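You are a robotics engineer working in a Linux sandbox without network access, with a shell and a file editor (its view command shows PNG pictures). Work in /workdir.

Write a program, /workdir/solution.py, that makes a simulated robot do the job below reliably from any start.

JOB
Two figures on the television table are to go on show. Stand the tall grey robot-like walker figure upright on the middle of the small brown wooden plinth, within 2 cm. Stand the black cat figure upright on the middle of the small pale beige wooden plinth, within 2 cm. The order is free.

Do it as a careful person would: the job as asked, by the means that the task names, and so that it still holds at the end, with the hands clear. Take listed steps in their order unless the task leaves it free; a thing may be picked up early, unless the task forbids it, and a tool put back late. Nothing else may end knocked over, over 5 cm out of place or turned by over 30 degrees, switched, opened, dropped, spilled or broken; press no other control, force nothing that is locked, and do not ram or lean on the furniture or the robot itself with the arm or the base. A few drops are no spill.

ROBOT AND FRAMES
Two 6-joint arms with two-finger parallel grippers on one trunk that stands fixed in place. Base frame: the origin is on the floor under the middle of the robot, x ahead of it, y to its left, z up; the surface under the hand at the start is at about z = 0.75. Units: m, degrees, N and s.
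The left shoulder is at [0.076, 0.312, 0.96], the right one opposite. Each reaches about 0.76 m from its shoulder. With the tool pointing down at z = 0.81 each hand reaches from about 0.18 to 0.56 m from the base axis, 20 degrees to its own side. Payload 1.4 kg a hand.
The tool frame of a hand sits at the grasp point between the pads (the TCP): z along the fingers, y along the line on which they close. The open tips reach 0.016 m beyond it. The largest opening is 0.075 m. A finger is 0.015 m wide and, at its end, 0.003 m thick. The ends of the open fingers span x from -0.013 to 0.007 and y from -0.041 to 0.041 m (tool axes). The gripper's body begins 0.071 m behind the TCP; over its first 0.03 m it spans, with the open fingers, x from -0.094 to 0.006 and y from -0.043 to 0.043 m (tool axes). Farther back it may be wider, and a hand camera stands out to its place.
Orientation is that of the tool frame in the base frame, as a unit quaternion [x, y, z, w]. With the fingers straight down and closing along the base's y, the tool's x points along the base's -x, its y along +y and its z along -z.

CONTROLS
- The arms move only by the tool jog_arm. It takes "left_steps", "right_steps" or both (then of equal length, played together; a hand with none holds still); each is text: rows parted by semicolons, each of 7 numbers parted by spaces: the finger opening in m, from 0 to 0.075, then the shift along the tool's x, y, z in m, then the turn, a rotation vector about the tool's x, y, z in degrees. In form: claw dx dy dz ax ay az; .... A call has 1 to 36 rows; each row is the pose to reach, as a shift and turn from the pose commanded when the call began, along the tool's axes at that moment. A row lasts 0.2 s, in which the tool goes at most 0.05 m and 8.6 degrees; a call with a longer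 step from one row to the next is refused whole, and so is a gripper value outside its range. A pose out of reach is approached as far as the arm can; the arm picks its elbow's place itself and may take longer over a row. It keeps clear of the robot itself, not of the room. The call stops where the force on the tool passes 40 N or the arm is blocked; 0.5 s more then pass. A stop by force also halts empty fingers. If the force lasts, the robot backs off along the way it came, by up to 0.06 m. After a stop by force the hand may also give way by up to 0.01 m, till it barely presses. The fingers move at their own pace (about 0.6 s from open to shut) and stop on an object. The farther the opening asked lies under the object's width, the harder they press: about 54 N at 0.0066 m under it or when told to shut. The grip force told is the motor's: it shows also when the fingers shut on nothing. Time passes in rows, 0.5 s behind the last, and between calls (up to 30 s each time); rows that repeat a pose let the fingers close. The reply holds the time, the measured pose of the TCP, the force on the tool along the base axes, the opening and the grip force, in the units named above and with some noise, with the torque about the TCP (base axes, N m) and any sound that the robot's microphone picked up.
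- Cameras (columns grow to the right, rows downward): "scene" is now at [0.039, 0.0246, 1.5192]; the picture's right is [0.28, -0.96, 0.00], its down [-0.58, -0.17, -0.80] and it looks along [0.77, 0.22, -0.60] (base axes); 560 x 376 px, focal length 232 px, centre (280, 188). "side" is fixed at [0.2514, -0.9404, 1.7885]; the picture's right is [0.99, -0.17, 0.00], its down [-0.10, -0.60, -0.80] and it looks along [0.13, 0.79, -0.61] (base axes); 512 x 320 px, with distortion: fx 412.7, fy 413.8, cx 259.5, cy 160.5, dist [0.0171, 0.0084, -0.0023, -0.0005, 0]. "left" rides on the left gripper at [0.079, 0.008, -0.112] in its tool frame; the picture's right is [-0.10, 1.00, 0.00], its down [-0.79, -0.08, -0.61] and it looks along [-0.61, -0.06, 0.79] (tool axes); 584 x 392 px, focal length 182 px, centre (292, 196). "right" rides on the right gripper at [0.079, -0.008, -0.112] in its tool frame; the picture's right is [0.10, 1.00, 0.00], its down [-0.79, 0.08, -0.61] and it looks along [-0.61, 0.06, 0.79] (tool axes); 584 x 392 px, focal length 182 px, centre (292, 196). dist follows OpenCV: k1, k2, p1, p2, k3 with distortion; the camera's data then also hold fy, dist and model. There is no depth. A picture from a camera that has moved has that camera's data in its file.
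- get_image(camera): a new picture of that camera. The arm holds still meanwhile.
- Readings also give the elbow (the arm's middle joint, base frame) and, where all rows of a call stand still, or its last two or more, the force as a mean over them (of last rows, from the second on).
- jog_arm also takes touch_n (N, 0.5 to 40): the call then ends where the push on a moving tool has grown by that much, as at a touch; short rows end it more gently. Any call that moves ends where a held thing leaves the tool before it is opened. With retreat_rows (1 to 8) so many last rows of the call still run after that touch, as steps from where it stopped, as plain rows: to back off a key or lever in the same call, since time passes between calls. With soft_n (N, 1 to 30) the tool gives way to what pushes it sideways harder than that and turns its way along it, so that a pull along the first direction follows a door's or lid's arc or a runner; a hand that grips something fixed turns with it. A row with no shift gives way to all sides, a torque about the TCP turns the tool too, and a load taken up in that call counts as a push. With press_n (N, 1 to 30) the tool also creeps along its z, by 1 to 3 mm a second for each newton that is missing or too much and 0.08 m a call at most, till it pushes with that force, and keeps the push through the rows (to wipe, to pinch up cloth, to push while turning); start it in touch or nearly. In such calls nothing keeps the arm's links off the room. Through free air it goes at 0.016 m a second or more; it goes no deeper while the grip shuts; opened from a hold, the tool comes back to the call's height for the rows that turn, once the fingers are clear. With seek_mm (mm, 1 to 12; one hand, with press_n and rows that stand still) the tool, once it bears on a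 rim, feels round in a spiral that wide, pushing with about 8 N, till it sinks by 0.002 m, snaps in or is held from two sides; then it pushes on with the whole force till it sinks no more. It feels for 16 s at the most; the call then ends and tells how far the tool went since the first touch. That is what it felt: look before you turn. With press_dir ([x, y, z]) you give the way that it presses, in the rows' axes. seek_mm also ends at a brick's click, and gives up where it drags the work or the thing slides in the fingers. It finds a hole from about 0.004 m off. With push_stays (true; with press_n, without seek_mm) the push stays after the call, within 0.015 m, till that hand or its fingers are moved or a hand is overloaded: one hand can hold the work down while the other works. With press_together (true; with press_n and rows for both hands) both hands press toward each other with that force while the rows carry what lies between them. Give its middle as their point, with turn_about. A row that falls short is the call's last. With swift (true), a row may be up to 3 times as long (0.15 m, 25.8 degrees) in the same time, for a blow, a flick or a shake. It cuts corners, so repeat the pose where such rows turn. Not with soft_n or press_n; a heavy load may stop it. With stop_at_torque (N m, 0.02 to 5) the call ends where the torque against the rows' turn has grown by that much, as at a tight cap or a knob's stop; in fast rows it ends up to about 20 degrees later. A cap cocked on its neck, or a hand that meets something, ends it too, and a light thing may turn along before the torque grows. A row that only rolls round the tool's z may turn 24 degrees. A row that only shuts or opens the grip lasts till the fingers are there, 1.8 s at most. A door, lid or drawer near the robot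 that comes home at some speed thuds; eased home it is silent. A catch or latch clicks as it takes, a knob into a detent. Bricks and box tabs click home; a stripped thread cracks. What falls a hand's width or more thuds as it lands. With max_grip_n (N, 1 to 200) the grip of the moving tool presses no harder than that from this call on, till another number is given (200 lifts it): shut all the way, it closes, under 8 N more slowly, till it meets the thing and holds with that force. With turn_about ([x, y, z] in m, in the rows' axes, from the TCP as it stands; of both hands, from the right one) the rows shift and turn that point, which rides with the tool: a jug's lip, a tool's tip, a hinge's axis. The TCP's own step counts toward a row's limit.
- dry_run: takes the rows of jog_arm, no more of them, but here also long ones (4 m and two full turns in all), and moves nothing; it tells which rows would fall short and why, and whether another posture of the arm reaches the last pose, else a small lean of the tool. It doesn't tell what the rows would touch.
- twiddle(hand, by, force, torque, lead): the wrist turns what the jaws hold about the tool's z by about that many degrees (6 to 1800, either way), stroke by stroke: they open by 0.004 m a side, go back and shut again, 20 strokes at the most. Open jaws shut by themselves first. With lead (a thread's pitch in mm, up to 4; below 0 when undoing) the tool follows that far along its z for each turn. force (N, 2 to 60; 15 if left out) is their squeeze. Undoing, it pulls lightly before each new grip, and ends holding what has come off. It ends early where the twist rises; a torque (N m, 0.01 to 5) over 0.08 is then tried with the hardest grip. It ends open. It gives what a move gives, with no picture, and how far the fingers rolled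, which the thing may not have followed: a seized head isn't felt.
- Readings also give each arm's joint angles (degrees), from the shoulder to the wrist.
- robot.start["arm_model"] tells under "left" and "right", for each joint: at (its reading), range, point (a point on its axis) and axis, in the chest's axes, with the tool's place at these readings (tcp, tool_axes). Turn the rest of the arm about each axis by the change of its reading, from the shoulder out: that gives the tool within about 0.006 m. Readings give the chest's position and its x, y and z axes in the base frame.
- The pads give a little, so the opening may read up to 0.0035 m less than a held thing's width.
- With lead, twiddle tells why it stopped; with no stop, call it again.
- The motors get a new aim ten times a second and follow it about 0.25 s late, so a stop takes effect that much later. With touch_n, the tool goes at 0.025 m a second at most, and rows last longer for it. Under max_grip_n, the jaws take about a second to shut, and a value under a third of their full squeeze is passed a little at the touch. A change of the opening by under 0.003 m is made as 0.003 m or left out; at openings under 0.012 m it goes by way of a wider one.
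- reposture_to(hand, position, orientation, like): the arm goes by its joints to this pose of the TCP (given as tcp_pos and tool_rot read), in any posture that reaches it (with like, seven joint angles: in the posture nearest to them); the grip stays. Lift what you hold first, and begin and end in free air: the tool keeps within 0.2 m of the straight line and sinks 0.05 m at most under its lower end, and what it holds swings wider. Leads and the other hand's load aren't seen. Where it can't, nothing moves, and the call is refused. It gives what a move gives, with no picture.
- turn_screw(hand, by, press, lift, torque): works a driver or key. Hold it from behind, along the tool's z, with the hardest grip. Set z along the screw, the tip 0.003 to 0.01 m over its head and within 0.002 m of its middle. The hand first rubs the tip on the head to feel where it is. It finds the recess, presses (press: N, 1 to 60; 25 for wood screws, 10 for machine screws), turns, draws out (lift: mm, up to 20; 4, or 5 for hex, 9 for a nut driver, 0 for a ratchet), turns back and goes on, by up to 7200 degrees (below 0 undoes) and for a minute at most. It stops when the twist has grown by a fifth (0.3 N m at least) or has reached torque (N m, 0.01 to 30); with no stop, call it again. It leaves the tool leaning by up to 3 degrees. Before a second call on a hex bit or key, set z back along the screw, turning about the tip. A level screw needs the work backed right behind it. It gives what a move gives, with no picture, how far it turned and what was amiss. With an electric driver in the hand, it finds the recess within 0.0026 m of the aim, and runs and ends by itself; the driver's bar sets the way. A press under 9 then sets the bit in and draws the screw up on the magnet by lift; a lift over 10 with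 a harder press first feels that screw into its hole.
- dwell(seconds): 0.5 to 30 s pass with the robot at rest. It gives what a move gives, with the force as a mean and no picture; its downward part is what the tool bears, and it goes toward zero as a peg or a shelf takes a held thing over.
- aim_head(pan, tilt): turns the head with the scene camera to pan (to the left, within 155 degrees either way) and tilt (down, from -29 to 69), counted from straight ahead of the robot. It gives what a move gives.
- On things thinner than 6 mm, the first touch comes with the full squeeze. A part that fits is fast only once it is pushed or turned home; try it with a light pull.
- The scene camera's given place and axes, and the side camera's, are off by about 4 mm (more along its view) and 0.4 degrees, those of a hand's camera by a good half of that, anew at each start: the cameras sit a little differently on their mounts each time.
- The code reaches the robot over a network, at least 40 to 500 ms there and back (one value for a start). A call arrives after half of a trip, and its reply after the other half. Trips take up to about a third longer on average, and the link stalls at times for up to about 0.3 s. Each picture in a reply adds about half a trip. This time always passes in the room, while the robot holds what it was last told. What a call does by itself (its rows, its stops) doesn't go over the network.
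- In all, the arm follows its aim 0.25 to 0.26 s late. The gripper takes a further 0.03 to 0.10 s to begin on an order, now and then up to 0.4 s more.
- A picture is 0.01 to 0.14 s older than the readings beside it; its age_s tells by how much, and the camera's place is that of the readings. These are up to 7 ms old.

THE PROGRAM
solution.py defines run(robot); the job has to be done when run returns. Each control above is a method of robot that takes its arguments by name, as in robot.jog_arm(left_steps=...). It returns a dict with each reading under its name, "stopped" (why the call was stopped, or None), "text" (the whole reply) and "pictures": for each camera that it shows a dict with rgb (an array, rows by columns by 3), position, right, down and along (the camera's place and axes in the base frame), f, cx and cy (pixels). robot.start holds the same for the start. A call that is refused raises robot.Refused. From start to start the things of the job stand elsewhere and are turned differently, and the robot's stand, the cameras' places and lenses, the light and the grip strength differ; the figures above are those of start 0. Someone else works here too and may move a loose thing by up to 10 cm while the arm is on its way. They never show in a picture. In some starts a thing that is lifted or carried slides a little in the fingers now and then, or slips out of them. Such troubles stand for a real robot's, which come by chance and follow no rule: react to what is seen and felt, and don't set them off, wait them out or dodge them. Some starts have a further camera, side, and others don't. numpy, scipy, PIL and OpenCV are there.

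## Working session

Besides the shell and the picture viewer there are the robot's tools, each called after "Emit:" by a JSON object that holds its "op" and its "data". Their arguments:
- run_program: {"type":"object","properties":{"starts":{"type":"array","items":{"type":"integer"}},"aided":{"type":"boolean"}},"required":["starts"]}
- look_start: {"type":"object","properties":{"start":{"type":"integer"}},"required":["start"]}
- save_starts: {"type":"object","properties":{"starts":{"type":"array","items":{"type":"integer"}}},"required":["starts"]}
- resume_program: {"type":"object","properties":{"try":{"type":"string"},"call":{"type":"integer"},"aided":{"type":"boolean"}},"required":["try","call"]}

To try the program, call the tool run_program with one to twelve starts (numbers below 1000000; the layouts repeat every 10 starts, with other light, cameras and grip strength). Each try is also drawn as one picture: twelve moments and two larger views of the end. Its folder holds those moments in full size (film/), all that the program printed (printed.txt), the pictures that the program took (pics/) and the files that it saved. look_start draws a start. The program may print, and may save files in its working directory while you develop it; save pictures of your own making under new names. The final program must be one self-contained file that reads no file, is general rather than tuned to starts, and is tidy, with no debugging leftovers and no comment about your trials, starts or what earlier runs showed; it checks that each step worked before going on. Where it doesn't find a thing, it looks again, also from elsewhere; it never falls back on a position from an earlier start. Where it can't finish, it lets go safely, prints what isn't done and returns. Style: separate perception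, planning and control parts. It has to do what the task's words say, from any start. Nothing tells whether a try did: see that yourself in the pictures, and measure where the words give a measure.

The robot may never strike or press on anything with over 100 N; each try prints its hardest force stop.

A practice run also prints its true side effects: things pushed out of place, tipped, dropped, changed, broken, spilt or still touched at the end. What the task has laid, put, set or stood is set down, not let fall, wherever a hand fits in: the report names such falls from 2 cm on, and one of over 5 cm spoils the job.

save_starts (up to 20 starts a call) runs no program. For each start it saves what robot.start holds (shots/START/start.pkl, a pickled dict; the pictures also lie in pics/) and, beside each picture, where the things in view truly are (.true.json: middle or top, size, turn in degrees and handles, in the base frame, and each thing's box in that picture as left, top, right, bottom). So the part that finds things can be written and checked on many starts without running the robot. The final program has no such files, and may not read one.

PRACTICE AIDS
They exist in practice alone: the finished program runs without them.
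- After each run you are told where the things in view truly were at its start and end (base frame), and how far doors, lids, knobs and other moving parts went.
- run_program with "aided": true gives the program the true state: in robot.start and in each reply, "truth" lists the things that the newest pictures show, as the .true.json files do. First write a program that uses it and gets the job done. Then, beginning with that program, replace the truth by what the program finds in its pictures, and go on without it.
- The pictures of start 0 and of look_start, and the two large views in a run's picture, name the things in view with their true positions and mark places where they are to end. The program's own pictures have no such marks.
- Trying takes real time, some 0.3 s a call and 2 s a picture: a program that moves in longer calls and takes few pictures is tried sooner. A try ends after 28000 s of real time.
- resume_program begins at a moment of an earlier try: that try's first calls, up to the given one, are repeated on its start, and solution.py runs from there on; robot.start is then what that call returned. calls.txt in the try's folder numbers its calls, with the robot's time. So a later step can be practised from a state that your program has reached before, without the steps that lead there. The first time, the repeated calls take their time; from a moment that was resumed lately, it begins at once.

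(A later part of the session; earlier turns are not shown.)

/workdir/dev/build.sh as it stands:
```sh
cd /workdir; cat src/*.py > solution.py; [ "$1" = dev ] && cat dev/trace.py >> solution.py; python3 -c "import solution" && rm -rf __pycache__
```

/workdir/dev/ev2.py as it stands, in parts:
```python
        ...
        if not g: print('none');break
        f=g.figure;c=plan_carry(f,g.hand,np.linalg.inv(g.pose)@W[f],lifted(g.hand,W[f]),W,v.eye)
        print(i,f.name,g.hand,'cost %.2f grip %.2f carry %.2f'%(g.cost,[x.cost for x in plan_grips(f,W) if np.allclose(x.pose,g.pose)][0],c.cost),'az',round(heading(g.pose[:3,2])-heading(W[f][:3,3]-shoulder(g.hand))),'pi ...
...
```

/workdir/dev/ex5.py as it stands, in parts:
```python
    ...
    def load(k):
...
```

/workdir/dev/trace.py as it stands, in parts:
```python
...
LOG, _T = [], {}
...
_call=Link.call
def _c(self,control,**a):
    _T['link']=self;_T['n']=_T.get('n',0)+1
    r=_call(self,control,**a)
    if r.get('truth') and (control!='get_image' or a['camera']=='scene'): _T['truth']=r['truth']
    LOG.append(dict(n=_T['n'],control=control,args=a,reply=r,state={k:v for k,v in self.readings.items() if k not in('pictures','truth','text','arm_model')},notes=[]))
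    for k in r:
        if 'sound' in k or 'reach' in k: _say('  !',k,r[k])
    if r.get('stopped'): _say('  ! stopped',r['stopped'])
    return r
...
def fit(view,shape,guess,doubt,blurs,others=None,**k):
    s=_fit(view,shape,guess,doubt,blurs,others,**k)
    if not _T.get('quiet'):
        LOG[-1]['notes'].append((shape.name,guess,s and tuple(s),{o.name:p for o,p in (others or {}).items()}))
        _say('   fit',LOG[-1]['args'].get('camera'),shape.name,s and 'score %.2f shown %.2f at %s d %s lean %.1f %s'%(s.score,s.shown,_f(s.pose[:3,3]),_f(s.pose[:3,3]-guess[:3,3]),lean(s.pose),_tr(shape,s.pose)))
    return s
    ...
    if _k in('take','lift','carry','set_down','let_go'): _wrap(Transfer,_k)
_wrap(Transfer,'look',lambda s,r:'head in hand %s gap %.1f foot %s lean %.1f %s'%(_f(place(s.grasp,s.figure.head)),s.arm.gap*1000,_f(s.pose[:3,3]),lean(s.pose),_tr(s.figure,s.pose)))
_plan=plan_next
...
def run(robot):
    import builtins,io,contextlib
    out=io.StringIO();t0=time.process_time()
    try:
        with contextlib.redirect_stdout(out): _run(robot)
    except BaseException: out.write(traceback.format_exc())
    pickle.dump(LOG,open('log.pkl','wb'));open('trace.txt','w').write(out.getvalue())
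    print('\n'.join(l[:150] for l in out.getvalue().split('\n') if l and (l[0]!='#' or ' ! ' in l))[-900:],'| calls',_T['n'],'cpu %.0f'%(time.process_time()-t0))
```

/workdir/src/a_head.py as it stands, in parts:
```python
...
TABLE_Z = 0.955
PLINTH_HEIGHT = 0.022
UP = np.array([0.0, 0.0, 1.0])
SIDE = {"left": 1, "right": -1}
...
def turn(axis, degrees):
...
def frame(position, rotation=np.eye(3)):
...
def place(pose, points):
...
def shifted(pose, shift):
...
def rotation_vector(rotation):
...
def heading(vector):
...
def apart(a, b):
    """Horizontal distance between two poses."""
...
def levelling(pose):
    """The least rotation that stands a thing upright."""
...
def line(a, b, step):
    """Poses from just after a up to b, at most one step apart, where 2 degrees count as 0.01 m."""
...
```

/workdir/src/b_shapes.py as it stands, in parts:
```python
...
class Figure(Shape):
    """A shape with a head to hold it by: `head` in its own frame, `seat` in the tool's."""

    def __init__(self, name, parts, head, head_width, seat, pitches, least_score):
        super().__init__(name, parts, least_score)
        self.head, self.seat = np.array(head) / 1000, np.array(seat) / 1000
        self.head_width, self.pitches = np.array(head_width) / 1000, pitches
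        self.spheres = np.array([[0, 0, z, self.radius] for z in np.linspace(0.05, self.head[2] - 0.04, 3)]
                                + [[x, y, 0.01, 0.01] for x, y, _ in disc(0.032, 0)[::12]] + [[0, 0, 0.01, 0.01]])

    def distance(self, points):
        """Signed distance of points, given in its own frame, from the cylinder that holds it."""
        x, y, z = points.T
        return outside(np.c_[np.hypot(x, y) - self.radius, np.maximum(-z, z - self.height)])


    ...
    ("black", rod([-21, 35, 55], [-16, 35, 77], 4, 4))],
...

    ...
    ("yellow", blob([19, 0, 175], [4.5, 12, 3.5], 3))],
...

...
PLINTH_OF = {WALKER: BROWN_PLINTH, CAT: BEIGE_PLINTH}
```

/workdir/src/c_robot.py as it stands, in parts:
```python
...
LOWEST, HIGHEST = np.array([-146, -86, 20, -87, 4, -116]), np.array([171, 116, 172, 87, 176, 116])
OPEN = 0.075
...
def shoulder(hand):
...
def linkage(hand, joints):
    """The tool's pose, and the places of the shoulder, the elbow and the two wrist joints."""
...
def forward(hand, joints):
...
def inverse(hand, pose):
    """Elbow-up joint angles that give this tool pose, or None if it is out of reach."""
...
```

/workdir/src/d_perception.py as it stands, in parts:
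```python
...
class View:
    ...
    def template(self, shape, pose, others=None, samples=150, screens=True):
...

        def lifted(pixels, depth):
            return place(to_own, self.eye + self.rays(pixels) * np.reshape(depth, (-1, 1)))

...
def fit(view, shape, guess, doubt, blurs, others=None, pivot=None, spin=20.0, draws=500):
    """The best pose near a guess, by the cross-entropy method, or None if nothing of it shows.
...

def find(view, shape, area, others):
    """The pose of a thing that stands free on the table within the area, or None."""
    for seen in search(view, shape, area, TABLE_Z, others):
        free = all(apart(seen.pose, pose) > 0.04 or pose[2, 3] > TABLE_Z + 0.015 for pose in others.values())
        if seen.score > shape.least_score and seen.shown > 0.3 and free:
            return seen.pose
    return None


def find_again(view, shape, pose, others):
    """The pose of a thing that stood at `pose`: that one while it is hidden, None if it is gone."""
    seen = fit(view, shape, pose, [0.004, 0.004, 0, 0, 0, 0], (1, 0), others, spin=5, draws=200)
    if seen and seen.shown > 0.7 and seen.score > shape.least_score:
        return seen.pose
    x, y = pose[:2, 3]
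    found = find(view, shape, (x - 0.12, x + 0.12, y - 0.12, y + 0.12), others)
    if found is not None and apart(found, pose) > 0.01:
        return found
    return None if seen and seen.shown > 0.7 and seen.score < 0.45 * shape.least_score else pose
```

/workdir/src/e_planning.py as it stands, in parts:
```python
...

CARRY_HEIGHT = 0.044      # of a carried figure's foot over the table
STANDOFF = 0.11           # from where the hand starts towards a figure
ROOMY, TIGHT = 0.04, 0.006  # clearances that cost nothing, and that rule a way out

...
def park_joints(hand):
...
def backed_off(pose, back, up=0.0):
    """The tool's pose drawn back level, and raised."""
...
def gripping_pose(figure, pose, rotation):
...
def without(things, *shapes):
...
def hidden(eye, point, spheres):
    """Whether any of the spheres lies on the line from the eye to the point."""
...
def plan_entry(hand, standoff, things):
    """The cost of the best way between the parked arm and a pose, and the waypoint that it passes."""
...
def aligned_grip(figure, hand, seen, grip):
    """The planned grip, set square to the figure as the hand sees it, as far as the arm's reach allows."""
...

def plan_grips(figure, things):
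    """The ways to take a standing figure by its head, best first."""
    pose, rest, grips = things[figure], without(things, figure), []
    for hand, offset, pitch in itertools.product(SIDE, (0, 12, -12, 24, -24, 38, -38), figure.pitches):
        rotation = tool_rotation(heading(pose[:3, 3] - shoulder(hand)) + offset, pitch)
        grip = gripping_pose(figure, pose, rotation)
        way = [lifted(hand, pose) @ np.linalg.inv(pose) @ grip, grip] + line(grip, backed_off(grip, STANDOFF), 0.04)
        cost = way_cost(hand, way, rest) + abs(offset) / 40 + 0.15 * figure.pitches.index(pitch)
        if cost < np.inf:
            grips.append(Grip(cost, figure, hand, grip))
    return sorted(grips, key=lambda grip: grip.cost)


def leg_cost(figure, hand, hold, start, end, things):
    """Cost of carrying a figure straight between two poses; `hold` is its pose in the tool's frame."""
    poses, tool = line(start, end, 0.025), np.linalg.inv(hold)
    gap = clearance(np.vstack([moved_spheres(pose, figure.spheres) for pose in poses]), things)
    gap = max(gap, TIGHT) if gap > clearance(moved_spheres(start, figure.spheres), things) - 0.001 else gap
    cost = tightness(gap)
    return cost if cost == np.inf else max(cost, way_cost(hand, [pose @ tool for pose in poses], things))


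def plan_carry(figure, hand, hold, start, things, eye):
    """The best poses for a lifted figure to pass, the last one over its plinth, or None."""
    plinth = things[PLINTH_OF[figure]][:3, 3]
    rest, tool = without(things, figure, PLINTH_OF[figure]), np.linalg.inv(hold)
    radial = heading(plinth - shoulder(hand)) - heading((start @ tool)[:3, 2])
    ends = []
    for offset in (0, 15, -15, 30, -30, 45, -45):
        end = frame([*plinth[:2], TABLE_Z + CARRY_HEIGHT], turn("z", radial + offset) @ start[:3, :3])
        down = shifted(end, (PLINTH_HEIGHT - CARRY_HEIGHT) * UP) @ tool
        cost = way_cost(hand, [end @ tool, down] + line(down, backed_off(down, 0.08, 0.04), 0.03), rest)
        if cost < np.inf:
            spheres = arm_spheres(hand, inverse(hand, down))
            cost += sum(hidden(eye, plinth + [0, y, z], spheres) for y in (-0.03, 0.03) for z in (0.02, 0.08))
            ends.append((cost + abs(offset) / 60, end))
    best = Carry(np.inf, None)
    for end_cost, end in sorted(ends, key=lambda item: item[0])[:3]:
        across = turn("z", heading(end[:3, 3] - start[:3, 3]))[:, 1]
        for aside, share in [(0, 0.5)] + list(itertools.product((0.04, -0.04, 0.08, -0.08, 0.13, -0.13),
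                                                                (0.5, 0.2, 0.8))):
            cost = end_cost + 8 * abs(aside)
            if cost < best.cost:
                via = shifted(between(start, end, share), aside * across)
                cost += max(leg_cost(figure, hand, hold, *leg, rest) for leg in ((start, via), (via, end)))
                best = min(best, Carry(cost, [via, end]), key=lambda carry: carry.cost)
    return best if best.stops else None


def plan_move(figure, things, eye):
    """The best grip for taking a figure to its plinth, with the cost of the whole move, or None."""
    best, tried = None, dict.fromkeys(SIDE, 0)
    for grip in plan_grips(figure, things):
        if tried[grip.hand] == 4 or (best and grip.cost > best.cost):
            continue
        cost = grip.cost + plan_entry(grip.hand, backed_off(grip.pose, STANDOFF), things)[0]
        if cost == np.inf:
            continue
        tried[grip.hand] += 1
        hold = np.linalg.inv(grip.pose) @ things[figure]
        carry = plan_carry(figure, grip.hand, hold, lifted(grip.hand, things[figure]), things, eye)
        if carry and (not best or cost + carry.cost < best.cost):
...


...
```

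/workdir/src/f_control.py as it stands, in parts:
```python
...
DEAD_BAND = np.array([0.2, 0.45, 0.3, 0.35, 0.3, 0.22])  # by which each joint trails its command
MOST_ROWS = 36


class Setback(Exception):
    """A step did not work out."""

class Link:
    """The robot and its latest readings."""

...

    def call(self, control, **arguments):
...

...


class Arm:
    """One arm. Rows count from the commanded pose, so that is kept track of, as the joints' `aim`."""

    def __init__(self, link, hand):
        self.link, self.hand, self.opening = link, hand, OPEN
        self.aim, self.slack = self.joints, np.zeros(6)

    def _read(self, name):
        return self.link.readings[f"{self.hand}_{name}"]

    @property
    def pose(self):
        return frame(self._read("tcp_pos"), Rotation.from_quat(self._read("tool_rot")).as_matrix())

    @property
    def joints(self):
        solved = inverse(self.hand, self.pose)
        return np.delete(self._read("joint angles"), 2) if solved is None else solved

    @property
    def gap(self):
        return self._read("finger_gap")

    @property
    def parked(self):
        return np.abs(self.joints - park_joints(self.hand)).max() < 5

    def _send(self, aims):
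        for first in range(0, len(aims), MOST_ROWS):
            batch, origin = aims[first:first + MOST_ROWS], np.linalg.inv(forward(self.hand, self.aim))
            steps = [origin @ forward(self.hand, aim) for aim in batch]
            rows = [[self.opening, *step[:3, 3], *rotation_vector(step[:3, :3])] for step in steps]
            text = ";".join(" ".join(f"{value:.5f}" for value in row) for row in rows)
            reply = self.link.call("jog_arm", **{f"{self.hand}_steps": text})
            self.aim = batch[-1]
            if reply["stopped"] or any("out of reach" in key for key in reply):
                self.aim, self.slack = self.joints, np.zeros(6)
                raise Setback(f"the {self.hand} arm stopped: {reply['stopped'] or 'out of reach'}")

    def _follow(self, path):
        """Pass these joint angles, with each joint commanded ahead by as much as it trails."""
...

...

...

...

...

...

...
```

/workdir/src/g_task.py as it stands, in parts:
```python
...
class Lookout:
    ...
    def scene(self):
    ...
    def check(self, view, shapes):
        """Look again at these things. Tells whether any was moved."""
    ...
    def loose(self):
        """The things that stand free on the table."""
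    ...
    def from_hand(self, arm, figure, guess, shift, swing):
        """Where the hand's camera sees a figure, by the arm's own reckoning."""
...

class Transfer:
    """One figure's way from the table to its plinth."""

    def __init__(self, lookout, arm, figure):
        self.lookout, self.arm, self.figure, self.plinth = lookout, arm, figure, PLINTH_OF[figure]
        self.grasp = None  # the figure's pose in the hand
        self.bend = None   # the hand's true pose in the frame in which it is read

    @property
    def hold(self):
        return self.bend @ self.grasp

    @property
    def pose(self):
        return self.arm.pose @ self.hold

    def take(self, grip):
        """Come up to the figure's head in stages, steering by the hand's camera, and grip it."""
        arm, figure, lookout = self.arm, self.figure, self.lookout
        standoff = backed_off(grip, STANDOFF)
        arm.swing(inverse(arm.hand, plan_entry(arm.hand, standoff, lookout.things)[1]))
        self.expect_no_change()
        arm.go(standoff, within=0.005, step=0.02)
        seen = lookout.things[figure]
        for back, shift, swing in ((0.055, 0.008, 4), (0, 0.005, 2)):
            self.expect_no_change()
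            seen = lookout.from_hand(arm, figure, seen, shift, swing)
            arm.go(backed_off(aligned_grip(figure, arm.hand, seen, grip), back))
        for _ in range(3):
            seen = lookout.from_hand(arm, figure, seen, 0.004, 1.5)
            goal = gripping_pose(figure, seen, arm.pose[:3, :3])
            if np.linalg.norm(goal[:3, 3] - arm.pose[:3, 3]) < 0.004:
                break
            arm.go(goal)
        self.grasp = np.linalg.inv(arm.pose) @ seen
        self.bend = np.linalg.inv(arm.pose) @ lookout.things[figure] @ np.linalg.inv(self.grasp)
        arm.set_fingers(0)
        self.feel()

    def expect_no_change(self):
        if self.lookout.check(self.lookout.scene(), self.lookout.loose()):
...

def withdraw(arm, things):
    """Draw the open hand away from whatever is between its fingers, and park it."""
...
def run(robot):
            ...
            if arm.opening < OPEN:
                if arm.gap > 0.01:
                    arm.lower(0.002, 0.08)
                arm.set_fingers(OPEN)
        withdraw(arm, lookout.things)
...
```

```bash
cd /workdir
python3 - <<'E'
p='src/b_shapes.py';s=open(p).read()
s=s.replace('''    """A shape with a head to hold it by: `head` in its own frame, `seat` in the tool's."""

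    def __init__(self, name, parts, head, head_width, seat, pitches, least_score):
        super().__init__(name, parts, least_score)
        self.head, self.seat = np.array(head) / 1000, np.array(seat) / 1000
        self.head_width, self.pitches = np.array(head_width) / 1000, pitches
''','''    """A shape with a head to hold it by: `head` in its own frame, `seat` in the tool's.

    `squeeze` is the opening that grips the head, `pitches` are the fingers' slopes, best first.
    """

    def __init__(self, name, parts, least_score, head, seat, squeeze, pitches, weight):
        super().__init__(name, parts, least_score)
        self.head, self.seat, self.squeeze = np.array(head) / 1000, np.array(seat) / 1000, squeeze / 1000
        self.pitches, self.weight = pitches, weight
''')
s=s.replace("head=[11, 0, 119], head_width=[34, 62], seat=[-7, 0, -6], pitches=(25, 18, 10, 32, 3), least_score=1.1)","least_score=1.1, head=[11, 0, 119], seat=[-7, 0, -6], squeeze=36, pitches=(25, 18, 10, 32, 3), weight=1.7)")
s=s.replace("head=[0, 0, 170.5], head_width=[26, 48], seat=[-1, 0, -5], pitches=(12, 6, 0, 20, -6), least_score=1.35)","least_score=1.35, head=[0, 0, 170.5], seat=[-2, 0, -6], squeeze=27, pitches=(12, 6, 0, 20, -6), weight=3.5)")
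open(p,'w').write(s)

p='src/d_perception.py';s=open(p).read()
s=s.replace('''def find(view, shape, area, others):''','''def find(view, shape, area, others, least_shown=0.3):''')
s=s.replace("seen.shown > 0.3 and free","seen.shown > least_shown and free")
s=s.replace('''y - 0.12, y + 0.12), others)
    if found is not None and apart(found, pose) > 0.01:''','''y - 0.12, y + 0.12), others, least_shown=0.7)
    if found is not None and apart(found, pose) > 0.01:''')
open(p,'w').write(s)

p='src/e_planning.py';s=open(p).read()
s=s.replace('''CARRY_HEIGHT = 0.044      # of a carried figure's foot over the table
STANDOFF = 0.11           # from where the hand starts towards a figure
''','''CARRY_HEIGHT = 0.026        # of a carried figure's foot over the table
HOVER = 0.018               # and over a plinth
STANDOFF = 0.11             # from where the hand starts towards a figure
''')
a=s.index('def lifted(');b=s.index('def plan_grips')
s=s[:a]+'''def carried(pose, things):
    """A figure upright at this place, low over the table but clear of the plinths."""
    near = min(apart(pose, things[plinth]) for plinth in PLINTH_OF.values() if plinth in things)
    height = np.interp(near, [0.09, 0.14], [PLINTH_HEIGHT + HOVER, CARRY_HEIGHT])
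    return frame([*pose[:2, 3], TABLE_Z + height], levelling(pose) @ pose[:3, :3])


def lifted(hand, pose, things):
    """Where a figure is after the lift, which also draws it in a little."""
    return carried(shifted(pose, 0.015 * turn("z", heading(shoulder(hand) - pose[:3, 3]))[:, 0]), things)


'''+s[b:]
s=s.replace("way = [lifted(hand, pose) @ np.linalg.inv(pose) @ grip, grip] + line(grip, backed_off(grip, STANDOFF), 0.04)","way = [lifted(hand, pose, things) @ np.linalg.inv(pose) @ grip, grip]\n        way += line(grip, backed_off(grip, STANDOFF), 0.04)")
s=s.replace('''    poses, tool = line(start, end, 0.025), np.linalg.inv(hold)
''','''    poses, tool = [carried(pose, things) for pose in line(start, end, 0.025)], np.linalg.inv(hold)
    things = without(things, figure, PLINTH_OF[figure])
''')
s=s.replace('''        end = frame([*plinth[:2], TABLE_Z + CARRY_HEIGHT], turn("z", radial + offset) @ start[:3, :3])
        down = shifted(end, (PLINTH_HEIGHT - CARRY_HEIGHT) * UP) @ tool
''','''        end = carried(frame(plinth, turn("z", radial + offset) @ start[:3, :3]), things)
        down = shifted(end, -HOVER * UP) @ tool
''')
s=s.replace('''            cost += sum(hidden(eye, plinth + [0, y, z], spheres) for y in (-0.03, 0.03) for z in (0.02, 0.08))
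''','''            rim = plinth + [[-0.035, 0, 0.03], [-0.01, 0.03, 0.03], [-0.01, -0.03, 0.03]]
            cost += 0.7 * sum(hidden(eye, point, spheres) for point in rim)
''')
s=s.replace("leg_cost(figure, hand, hold, *leg, rest)","leg_cost(figure, hand, hold, *leg, things)")
s=s.replace("lifted(grip.hand, things[figure]), things, eye)","lifted(grip.hand, things[figure], things), things, eye)")
open(p,'w').write(s)

p='src/f_control.py';s=open(p).read()
a=s.index('class Arm:')
s=s[:a]+'''class Arm:
    """One arm. Rows count from the commanded pose, so that is kept track of, as the joints' `aim`."""

    def __init__(self, link, hand):
        self.link, self.hand, self.opening, self.load = link, hand, OPEN, 0
        self.aim, self.slack = self.joints, np.zeros(6)

    def _read(self, name):
        return self.link.readings[f"{self.hand}_{name}"]

    @property
    def pose(self):
        return frame(self._read("tcp_pos"), Rotation.from_quat(self._read("tool_rot")).as_matrix())

    @property
    def joints(self):
        solved = inverse(self.hand, self.pose)
        return np.delete(self._read("joint angles"), 2) if solved is None else solved

    @property
    def gap(self):
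        return self._read("finger_gap")

    @property
    def holding(self):
        return self.opening + 0.0015 < self.gap < OPEN - 0.01

    @property
    def parked(self):
        return np.abs(self.joints - park_joints(self.hand)).max() < 5

    def _droop(self, joints):
        """By how much each joint gives way under the load."""
        pose, points = linkage(self.hand, joints)
        levers = (pose[:3, 3] - points[:3]) @ turn("z", -SIDE[self.hand] * joints[0])[:, 0]
        return self.load * np.r_[0, GIVE * levers, 0, 0]

    def _send(self, aims):
        """Command these joint angles one after the other, in rows that are short enough."""
        aims = np.vstack([np.linspace(a, b, len(line(forward(self.hand, a), forward(self.hand, b), 0.035)) + 1)[1:]
                          for a, b in zip([self.aim, *aims], aims)])
        for first in range(0, len(aims), MOST_ROWS):
            batch, origin = aims[first:first + MOST_ROWS], np.linalg.inv(forward(self.hand, self.aim))
            steps = [origin @ forward(self.hand, aim) for aim in batch]
            rows = [[self.opening, *step[:3, 3], *rotation_vector(step[:3, :3])] for step in steps]
            text = ";".join(" ".join(f"{value:.5f}" for value in row) for row in rows)
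            reply = self.link.call("jog_arm", **{f"{self.hand}_steps": text})
            self.aim = batch[-1]
            if reply["stopped"] or any("out of reach" in key for key in reply):
                self.load *= self.holding
                self.aim, self.slack = self.joints - self._droop(self.joints), np.zeros(6)
                raise Stopped(f"the {self.hand} arm didn't get through: {reply['stopped'] or 'out of reach'}")

    def _follow(self, path):
        """Pass these joint angles, with each joint commanded ahead by as much as it trails."""
        last = self.joints
        rest, aims = self.aim - last + self._droop(last) - self.slack, []
        for joints in path:
            moving = np.abs(joints - last) > 0.08
            self.slack = np.where(moving, np.sign(joints - last) * DEAD_BAND, self.slack)
            last = np.where(moving, joints, last)
            aims.append(np.clip(joints + rest - self._droop(joints) + self.slack, LOWEST - 0.7, HIGHEST + 0.7))
        self._send(aims)

    def _straight(self, goal, step):
        path = [inverse(self.hand, pose) for pose in line(self.pose, goal, step)]
        if any(joints is None for joints in path):
            raise Setback(f"the {self.hand} arm can't reach there")
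        self._follow(path)

    def swing(self, goal):
        """Go through free air, with all joints turning evenly."""
        poses = [forward(self.hand, joints) for joints in np.linspace(self.joints, goal, 30)]
        count = max(len(line(a, b, 0.001)) for a, b in zip(poses, poses[1:]))
        self._follow(np.linspace(self.joints, goal, count + 1)[1:])

    def go(self, goal, within=0.002, step=0.012):
        """Go straight to a pose, in legs between which the sag is made up for, and settle there."""
        for waypoint in line(self.pose, goal, 0.06):
            self._straight(waypoint, step)
        for _ in range(4):
            if np.linalg.norm(self.pose[:3, 3] - goal[:3, 3]) > within:
                self._straight(goal, step)

    def bear(self, weight):
        """Take up a weight or hand it over, without moving."""
        before = self._droop(self.joints)
        self.load = weight
        self._send(np.linspace(self.aim, self.aim + before - self._droop(self.joints), 4)[1:])

    def lower(self, least, most):
        """Go down till what is held stands on something. Tells whether it does."""
        start, behind = self.pose, 0
        if least > 0.003:
            self._straight(shifted(start, -least * UP), 0.005)
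        while start[2, 3] - self.pose[2, 3] < most:
            height = self.pose[2, 3]
            self._straight(frame([*start[:2, 3], height - 0.003], start[:3, :3]), 0.01)
            behind = max(0, behind + 0.002 - (height - self.pose[2, 3]))
            if behind > 0.0045:
                return True
        return False

    def set_fingers(self, opening):
        self.opening = opening
        self._send([self.aim] * 3)

    def park(self):
        """Swing aside, and there let the commanded pose be known exactly again."""
        joints = park_joints(self.hand)
        self.swing(joints)
        pose = forward(self.hand, joints)
        self.link.call("reposture_to", hand=self.hand, position=pose[:3, 3].tolist(),
                       orientation=Rotation.from_matrix(pose[:3, :3]).as_quat().tolist(),
                       like=np.insert(joints, 2, 0).tolist())
        self.aim, self.slack = joints, np.zeros(6)


'''
s=s.replace('''MOST_ROWS = 36
''','''GIVE = np.array([0.77, 0.35, 4.4])  # of shoulder, elbow and wrist, in degrees for each newton metre
MOST_ROWS = 36
''')
s=s.replace('''class Link:''','''class Stopped(Setback):
    """The robot ended a move early."""


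class Link:''')
open(p,'w').write(s)

p='src/g_task.py';s=open(p).read()
a=s.index('class Transfer:');b=s.index('def withdraw')
s=s[:a]+'''class Transfer:
    """One figure's way from the table to its plinth."""

    def __init__(self, lookout, arm, figure):
        self.lookout, self.arm, self.figure, self.plinth = lookout, arm, figure, PLINTH_OF[figure]
        self.hold = None   # the figure's true pose, from the tool's as it is read
        self.grasp = None  # its pose in the tool's frame, as the hand's camera sees it

    @property
    def pose(self):
        return self.arm.pose @ self.hold

    def believe(self, position):
        self.hold = np.linalg.inv(self.arm.pose) @ frame(position, self.pose[:3, :3])

    def take(self, grip):
        """Come up to the figure's head in stages, steering by the hand's camera, and grip it."""
        arm, figure, lookout = self.arm, self.figure, self.lookout
        standoff = backed_off(grip, STANDOFF)
        arm.swing(inverse(arm.hand, plan_entry(arm.hand, standoff, lookout.things)[1]))
        self.expect_no_change()
        arm.go(standoff, within=0.005, step=0.02)
        seen = lookout.things[figure]
        for back, shift, swing in ((0.055, 0.01, 4), (0, 0.005, 2)):
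            self.expect_no_change()
            seen = lookout.from_hand(arm, figure, seen, shift, swing)
            arm.go(backed_off(aligned_grip(figure, arm.hand, seen, grip), back))
        for _ in range(3):
            seen = lookout.from_hand(arm, figure, seen, 0.004, 1.5)
            goal = gripping_pose(figure, seen, arm.pose[:3, :3])
            if np.linalg.norm(goal[:3, 3] - arm.pose[:3, 3]) < 0.004:
                break
            arm.go(goal)
        arm.set_fingers(figure.squeeze)
        self.feel()
        self.grasp = np.linalg.inv(arm.pose) @ lookout.from_hand(arm, figure, seen, 0.003, 1.5)
        self.hold = np.linalg.inv(arm.pose) @ lookout.things[figure]

    def expect_no_change(self):
        if self.lookout.check(self.lookout.scene(), self.lookout.loose()):
            raise Setback("something was moved")

    def feel(self):
        if not self.arm.holding:
            raise Setback(f"the fingers don't hold the {self.figure.name}")

    def look(self):
        """See how the figure sits in the hand and where it is. Tells whether another thing was moved."""
        arm, figure, lookout = self.arm, self.figure, self.lookout
        grasp = np.linalg.inv(arm.pose) @ lookout.from_hand(arm, figure, arm.pose @ self.grasp, 0.003, 2)
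        slide = place(grasp, figure.head) - place(self.grasp, figure.head)
        if np.linalg.norm(slide) > 0.006 or grasp[:3, 2] @ self.grasp[:3, 2] < np.cos(np.radians(6)):
            self.hold, self.grasp = self.hold @ np.linalg.inv(self.grasp) @ grasp, grasp
        view = lookout.scene()
        seen = fit(view, figure, self.pose, [0.005, 0.005, 0, 1.5, 1.5, 0], (1, 0), lookout.things, spin=5)
        if seen and seen.score > 0.7 * figure.least_score and seen.shown > 0.12:
            self.believe(seen.pose[:3, 3])
        lookout.things[figure] = self.pose
        return lookout.check(view, [shape for shape in lookout.loose() if shape is not figure])

    def bring(self, goal, within, step):
        """Move the figure to a pose. A stop that leaves it in the hand is tried again, from below."""
        tool = goal @ np.linalg.inv(self.hold)
        try:
            self.arm.go(tool, within, step)
        except Stopped:
            self.feel()
            self.arm.go(frame([*self.arm.pose[:2, 3], tool[2, 3]], tool[:3, :3]), 0.01, 0.008)
            self.arm.go(tool, 2 * within, step)
        self.feel()

    def lift(self):
        self.arm.bear(self.figure.weight)
        self.bring(lifted(self.arm.hand, self.pose, self.lookout.things), 0.008, 0.008)
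        self.look()

    def carry(self):
        """Go to over the plinth, looking after each stage and planning anew if anything was moved."""
        stops, things = [], self.lookout.things
        for _ in range(20):
            if not stops:
                start = carried(self.pose, things)
                plan = plan_carry(self.figure, self.arm.hand, self.hold, start, things, self.lookout.eye)
                if plan is None:
                    raise Setback(f"there is no way to the {self.plinth.name}")
                stops = [pose for a, b in zip([start] + plan.stops, plan.stops) for pose in line(a, b, 0.058)]
            self.bring(carried(stops.pop(0), things), 0.006, 0.012)
            if self.look():
                stops = []
            elif not stops:
                return
        raise Setback(f"the {self.figure.name} doesn't get to its plinth")

    def set_down(self):
        """Centre the figure over the plinth and lower it till it stands. False if the plinth was moved."""
        things, top = self.lookout.things, TABLE_Z + PLINTH_HEIGHT
        for _ in range(3):
            if apart(self.pose, things[self.plinth]) > 0.003:
                self.bring(frame([*things[self.plinth][:2, 3], top + 0.012], self.pose[:3, :3]), 0.002, 0.006)
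                if self.look():
                    return False
            height = self.pose[2, 3] - top
            if self.arm.lower(height - 0.006, height + 0.018):
                self.arm.bear(0)
                self.feel()
                self.believe([*self.pose[:2, 3], top])
                self.look()
                if apart(self.pose, things[self.plinth]) < 0.007:
                    return True
                self.arm.bear(self.figure.weight)
            self.bring(frame([*self.pose[:2, 3], top + 0.012], self.pose[:3, :3]), 0.003, 0.006)
        raise Setback(f"the {self.figure.name} doesn't come to stand on its plinth")

    def let_go(self):
        self.lookout.things[self.figure] = frame([*self.pose[:2, 3], TABLE_Z + PLINTH_HEIGHT],
                                                 levelling(self.pose) @ self.pose[:3, :3])
        self.arm.set_fingers(OPEN)

    def run(self, grip):
        self.take(grip)
        self.lift()
        for _ in range(3):
            self.carry()
            if self.set_down():
                self.let_go()
                return
        raise Setback(f"the {self.plinth.name} keeps being moved")


'''+s[b:]
s=s.replace('''                if arm.gap > 0.01:
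                    arm.lower(0.002, 0.08)
''','''                if arm.holding and arm.load:
                    arm.lower(0, 0.08)
                    arm.bear(0)
                arm.load = 0
''')
open(p,'w').write(s)
p='dev/trace.py';s=open(p).read()
s=s.replace("place(s.grasp,s.figure.head)),s.arm.gap","place(np.linalg.inv(s.arm.pose)@_T['hand'],s.figure.head)),s.arm.gap")
s=s.replace("    if not _T.get('quiet'):\n","    if s and LOG[-1]['args'].get('camera') in SIDE: _T['hand']=s.pose\n    if not _T.get('quiet'):\n")
s=s.replace("t0=time.process_time()","t0=time.process_time();w0=time.time()").replace("'cpu %.0f'%(time.process_time()-t0)","'cpu %.0f wall %.0f'%(time.process_time()-t0,time.time()-w0)")
s=s.replace("    r=_call(self,control,**a)\n","    w=time.time();r=_call(self,control,**a);w=time.time()-w\n").replace("notes=[])","notes=[],wall=w)")
open(p,'w').write(s)
E
sh dev/build.sh dev; sed -i 's/lifted(g.hand,W\[f\])/lifted(g.hand,W[f],W)/' dev/ev2.py; cd dev; python3 ev2.py | grep -v "^ik\|^  "
```

```text
0 cat left cost 0.09 grip 0.09 carry 0.00 az 0 pitch 25 [21. 18. 86. 10. 90. -0.] via [0.502 0.094] 0.9s
0 walker left cost 0.41 grip 0.41 carry 0.00 az -12 pitch 12 [10. 39. 54. 10. 75. -3.] via [0.548 0.224] 1.1s
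1 cat right cost 0.00 grip 0.00 carry 0.00 az 0 pitch 25 [20. 17. 88. 10. 90.  0.] via [ 0.472 -0.119] 0.4s
1 walker left cost 1.78 grip 1.78 carry 0.00 az 0 pitch -6 [ 29.  55.  42. -13.  90.   0.] via [0.548 0.026] 0.5s
2 cat right cost 0.00 grip 0.00 carry 0.00 az 0 pitch 25 [32. 29. 71. 15. 91.  1.] via [0.516 0.003] 1.5s
2 walker left cost 1.04 grip 0.72 carry 0.32 az -12 pitch 6 [19. 45. 48.  3. 75. -2.] via [0.491 0.205] 1.7s
3 cat right cost 0.00 grip 0.00 carry 0.00 az 0 pitch 25 [35. 22. 82. 11. 91.  0.] via [0.471 0.04 ] 0.5s
3 walker left cost 0.32 grip 0.32 carry 0.00 az 0 pitch 12 [18. 42. 48. 12. 90. -0.] via [0.548 0.175] 0.6s
4 walker left cost 0.30 grip 0.30 carry 0.00 az 0 pitch 0 [ 22.  41.  61. -12.  90.   0.] via [0.548 0.125] 0.5s
4 cat right cost 0.00 grip 0.00 carry 0.00 az 0 pitch 25 [ 27.   5. 103.   7.  91.   0.] via [ 0.455 -0.039] 0.7s
5 cat left cost 0.00 grip 0.00 carry 0.00 az 0 pitch 25 [29. 23. 80. 12. 89. -1.] via [0.502 0.011] 1.0s
5 walker left cost 0.92 grip 0.60 carry 0.32 az -12 pitch 0 [ 18.  42.  59. -11.  74.   0.] via [0.568 0.16 ] 1.2s
6 walker left cost 2.93 grip 2.93 carry 0.00 az -24 pitch -6 [ 18.  55.  42. -14.  59.   4.] via [0.554 0.107] 0.5s
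6 cat right cost 0.00 grip 0.00 carry 0.00 az 0 pitch 25 [25. 19. 85. 11. 91.  0.] via [ 0.497 -0.031] 0.7s
7 cat right cost 0.01 grip 0.01 carry 0.00 az 0 pitch 25 [23.  9. 98.  8. 89. -1.] via [ 0.471 -0.11 ] 0.4s
7 walker left cost 1.78 grip 1.78 carry 0.00 az 0 pitch -6 [ 29.  55.  42. -13.  90.   0.] via [0.548 0.026] 0.6s
8 cat right cost 0.05 grip 0.05 carry 0.00 az 0 pitch 25 [22. 18. 87. 10. 91.  0.] via [ 0.482 -0.112] 0.5s
8 walker left cost 1.78 grip 1.78 carry 0.00 az 0 pitch -6 [ 29.  55.  42. -13.  90.   0.] via [0.548 0.026] 0.6s
9 walker left cost 0.30 grip 0.30 carry 0.00 az 0 pitch 0 [ 22.  41.  61. -12.  90.   0.] via [0.548 0.125] 0.4s
9 cat right cost 0.00 grip 0.00 carry 0.00 az 0 pitch 25 [20. 26. 76. 13. 89. -1.] via [ 0.511 -0.04 ] 0.6s
```

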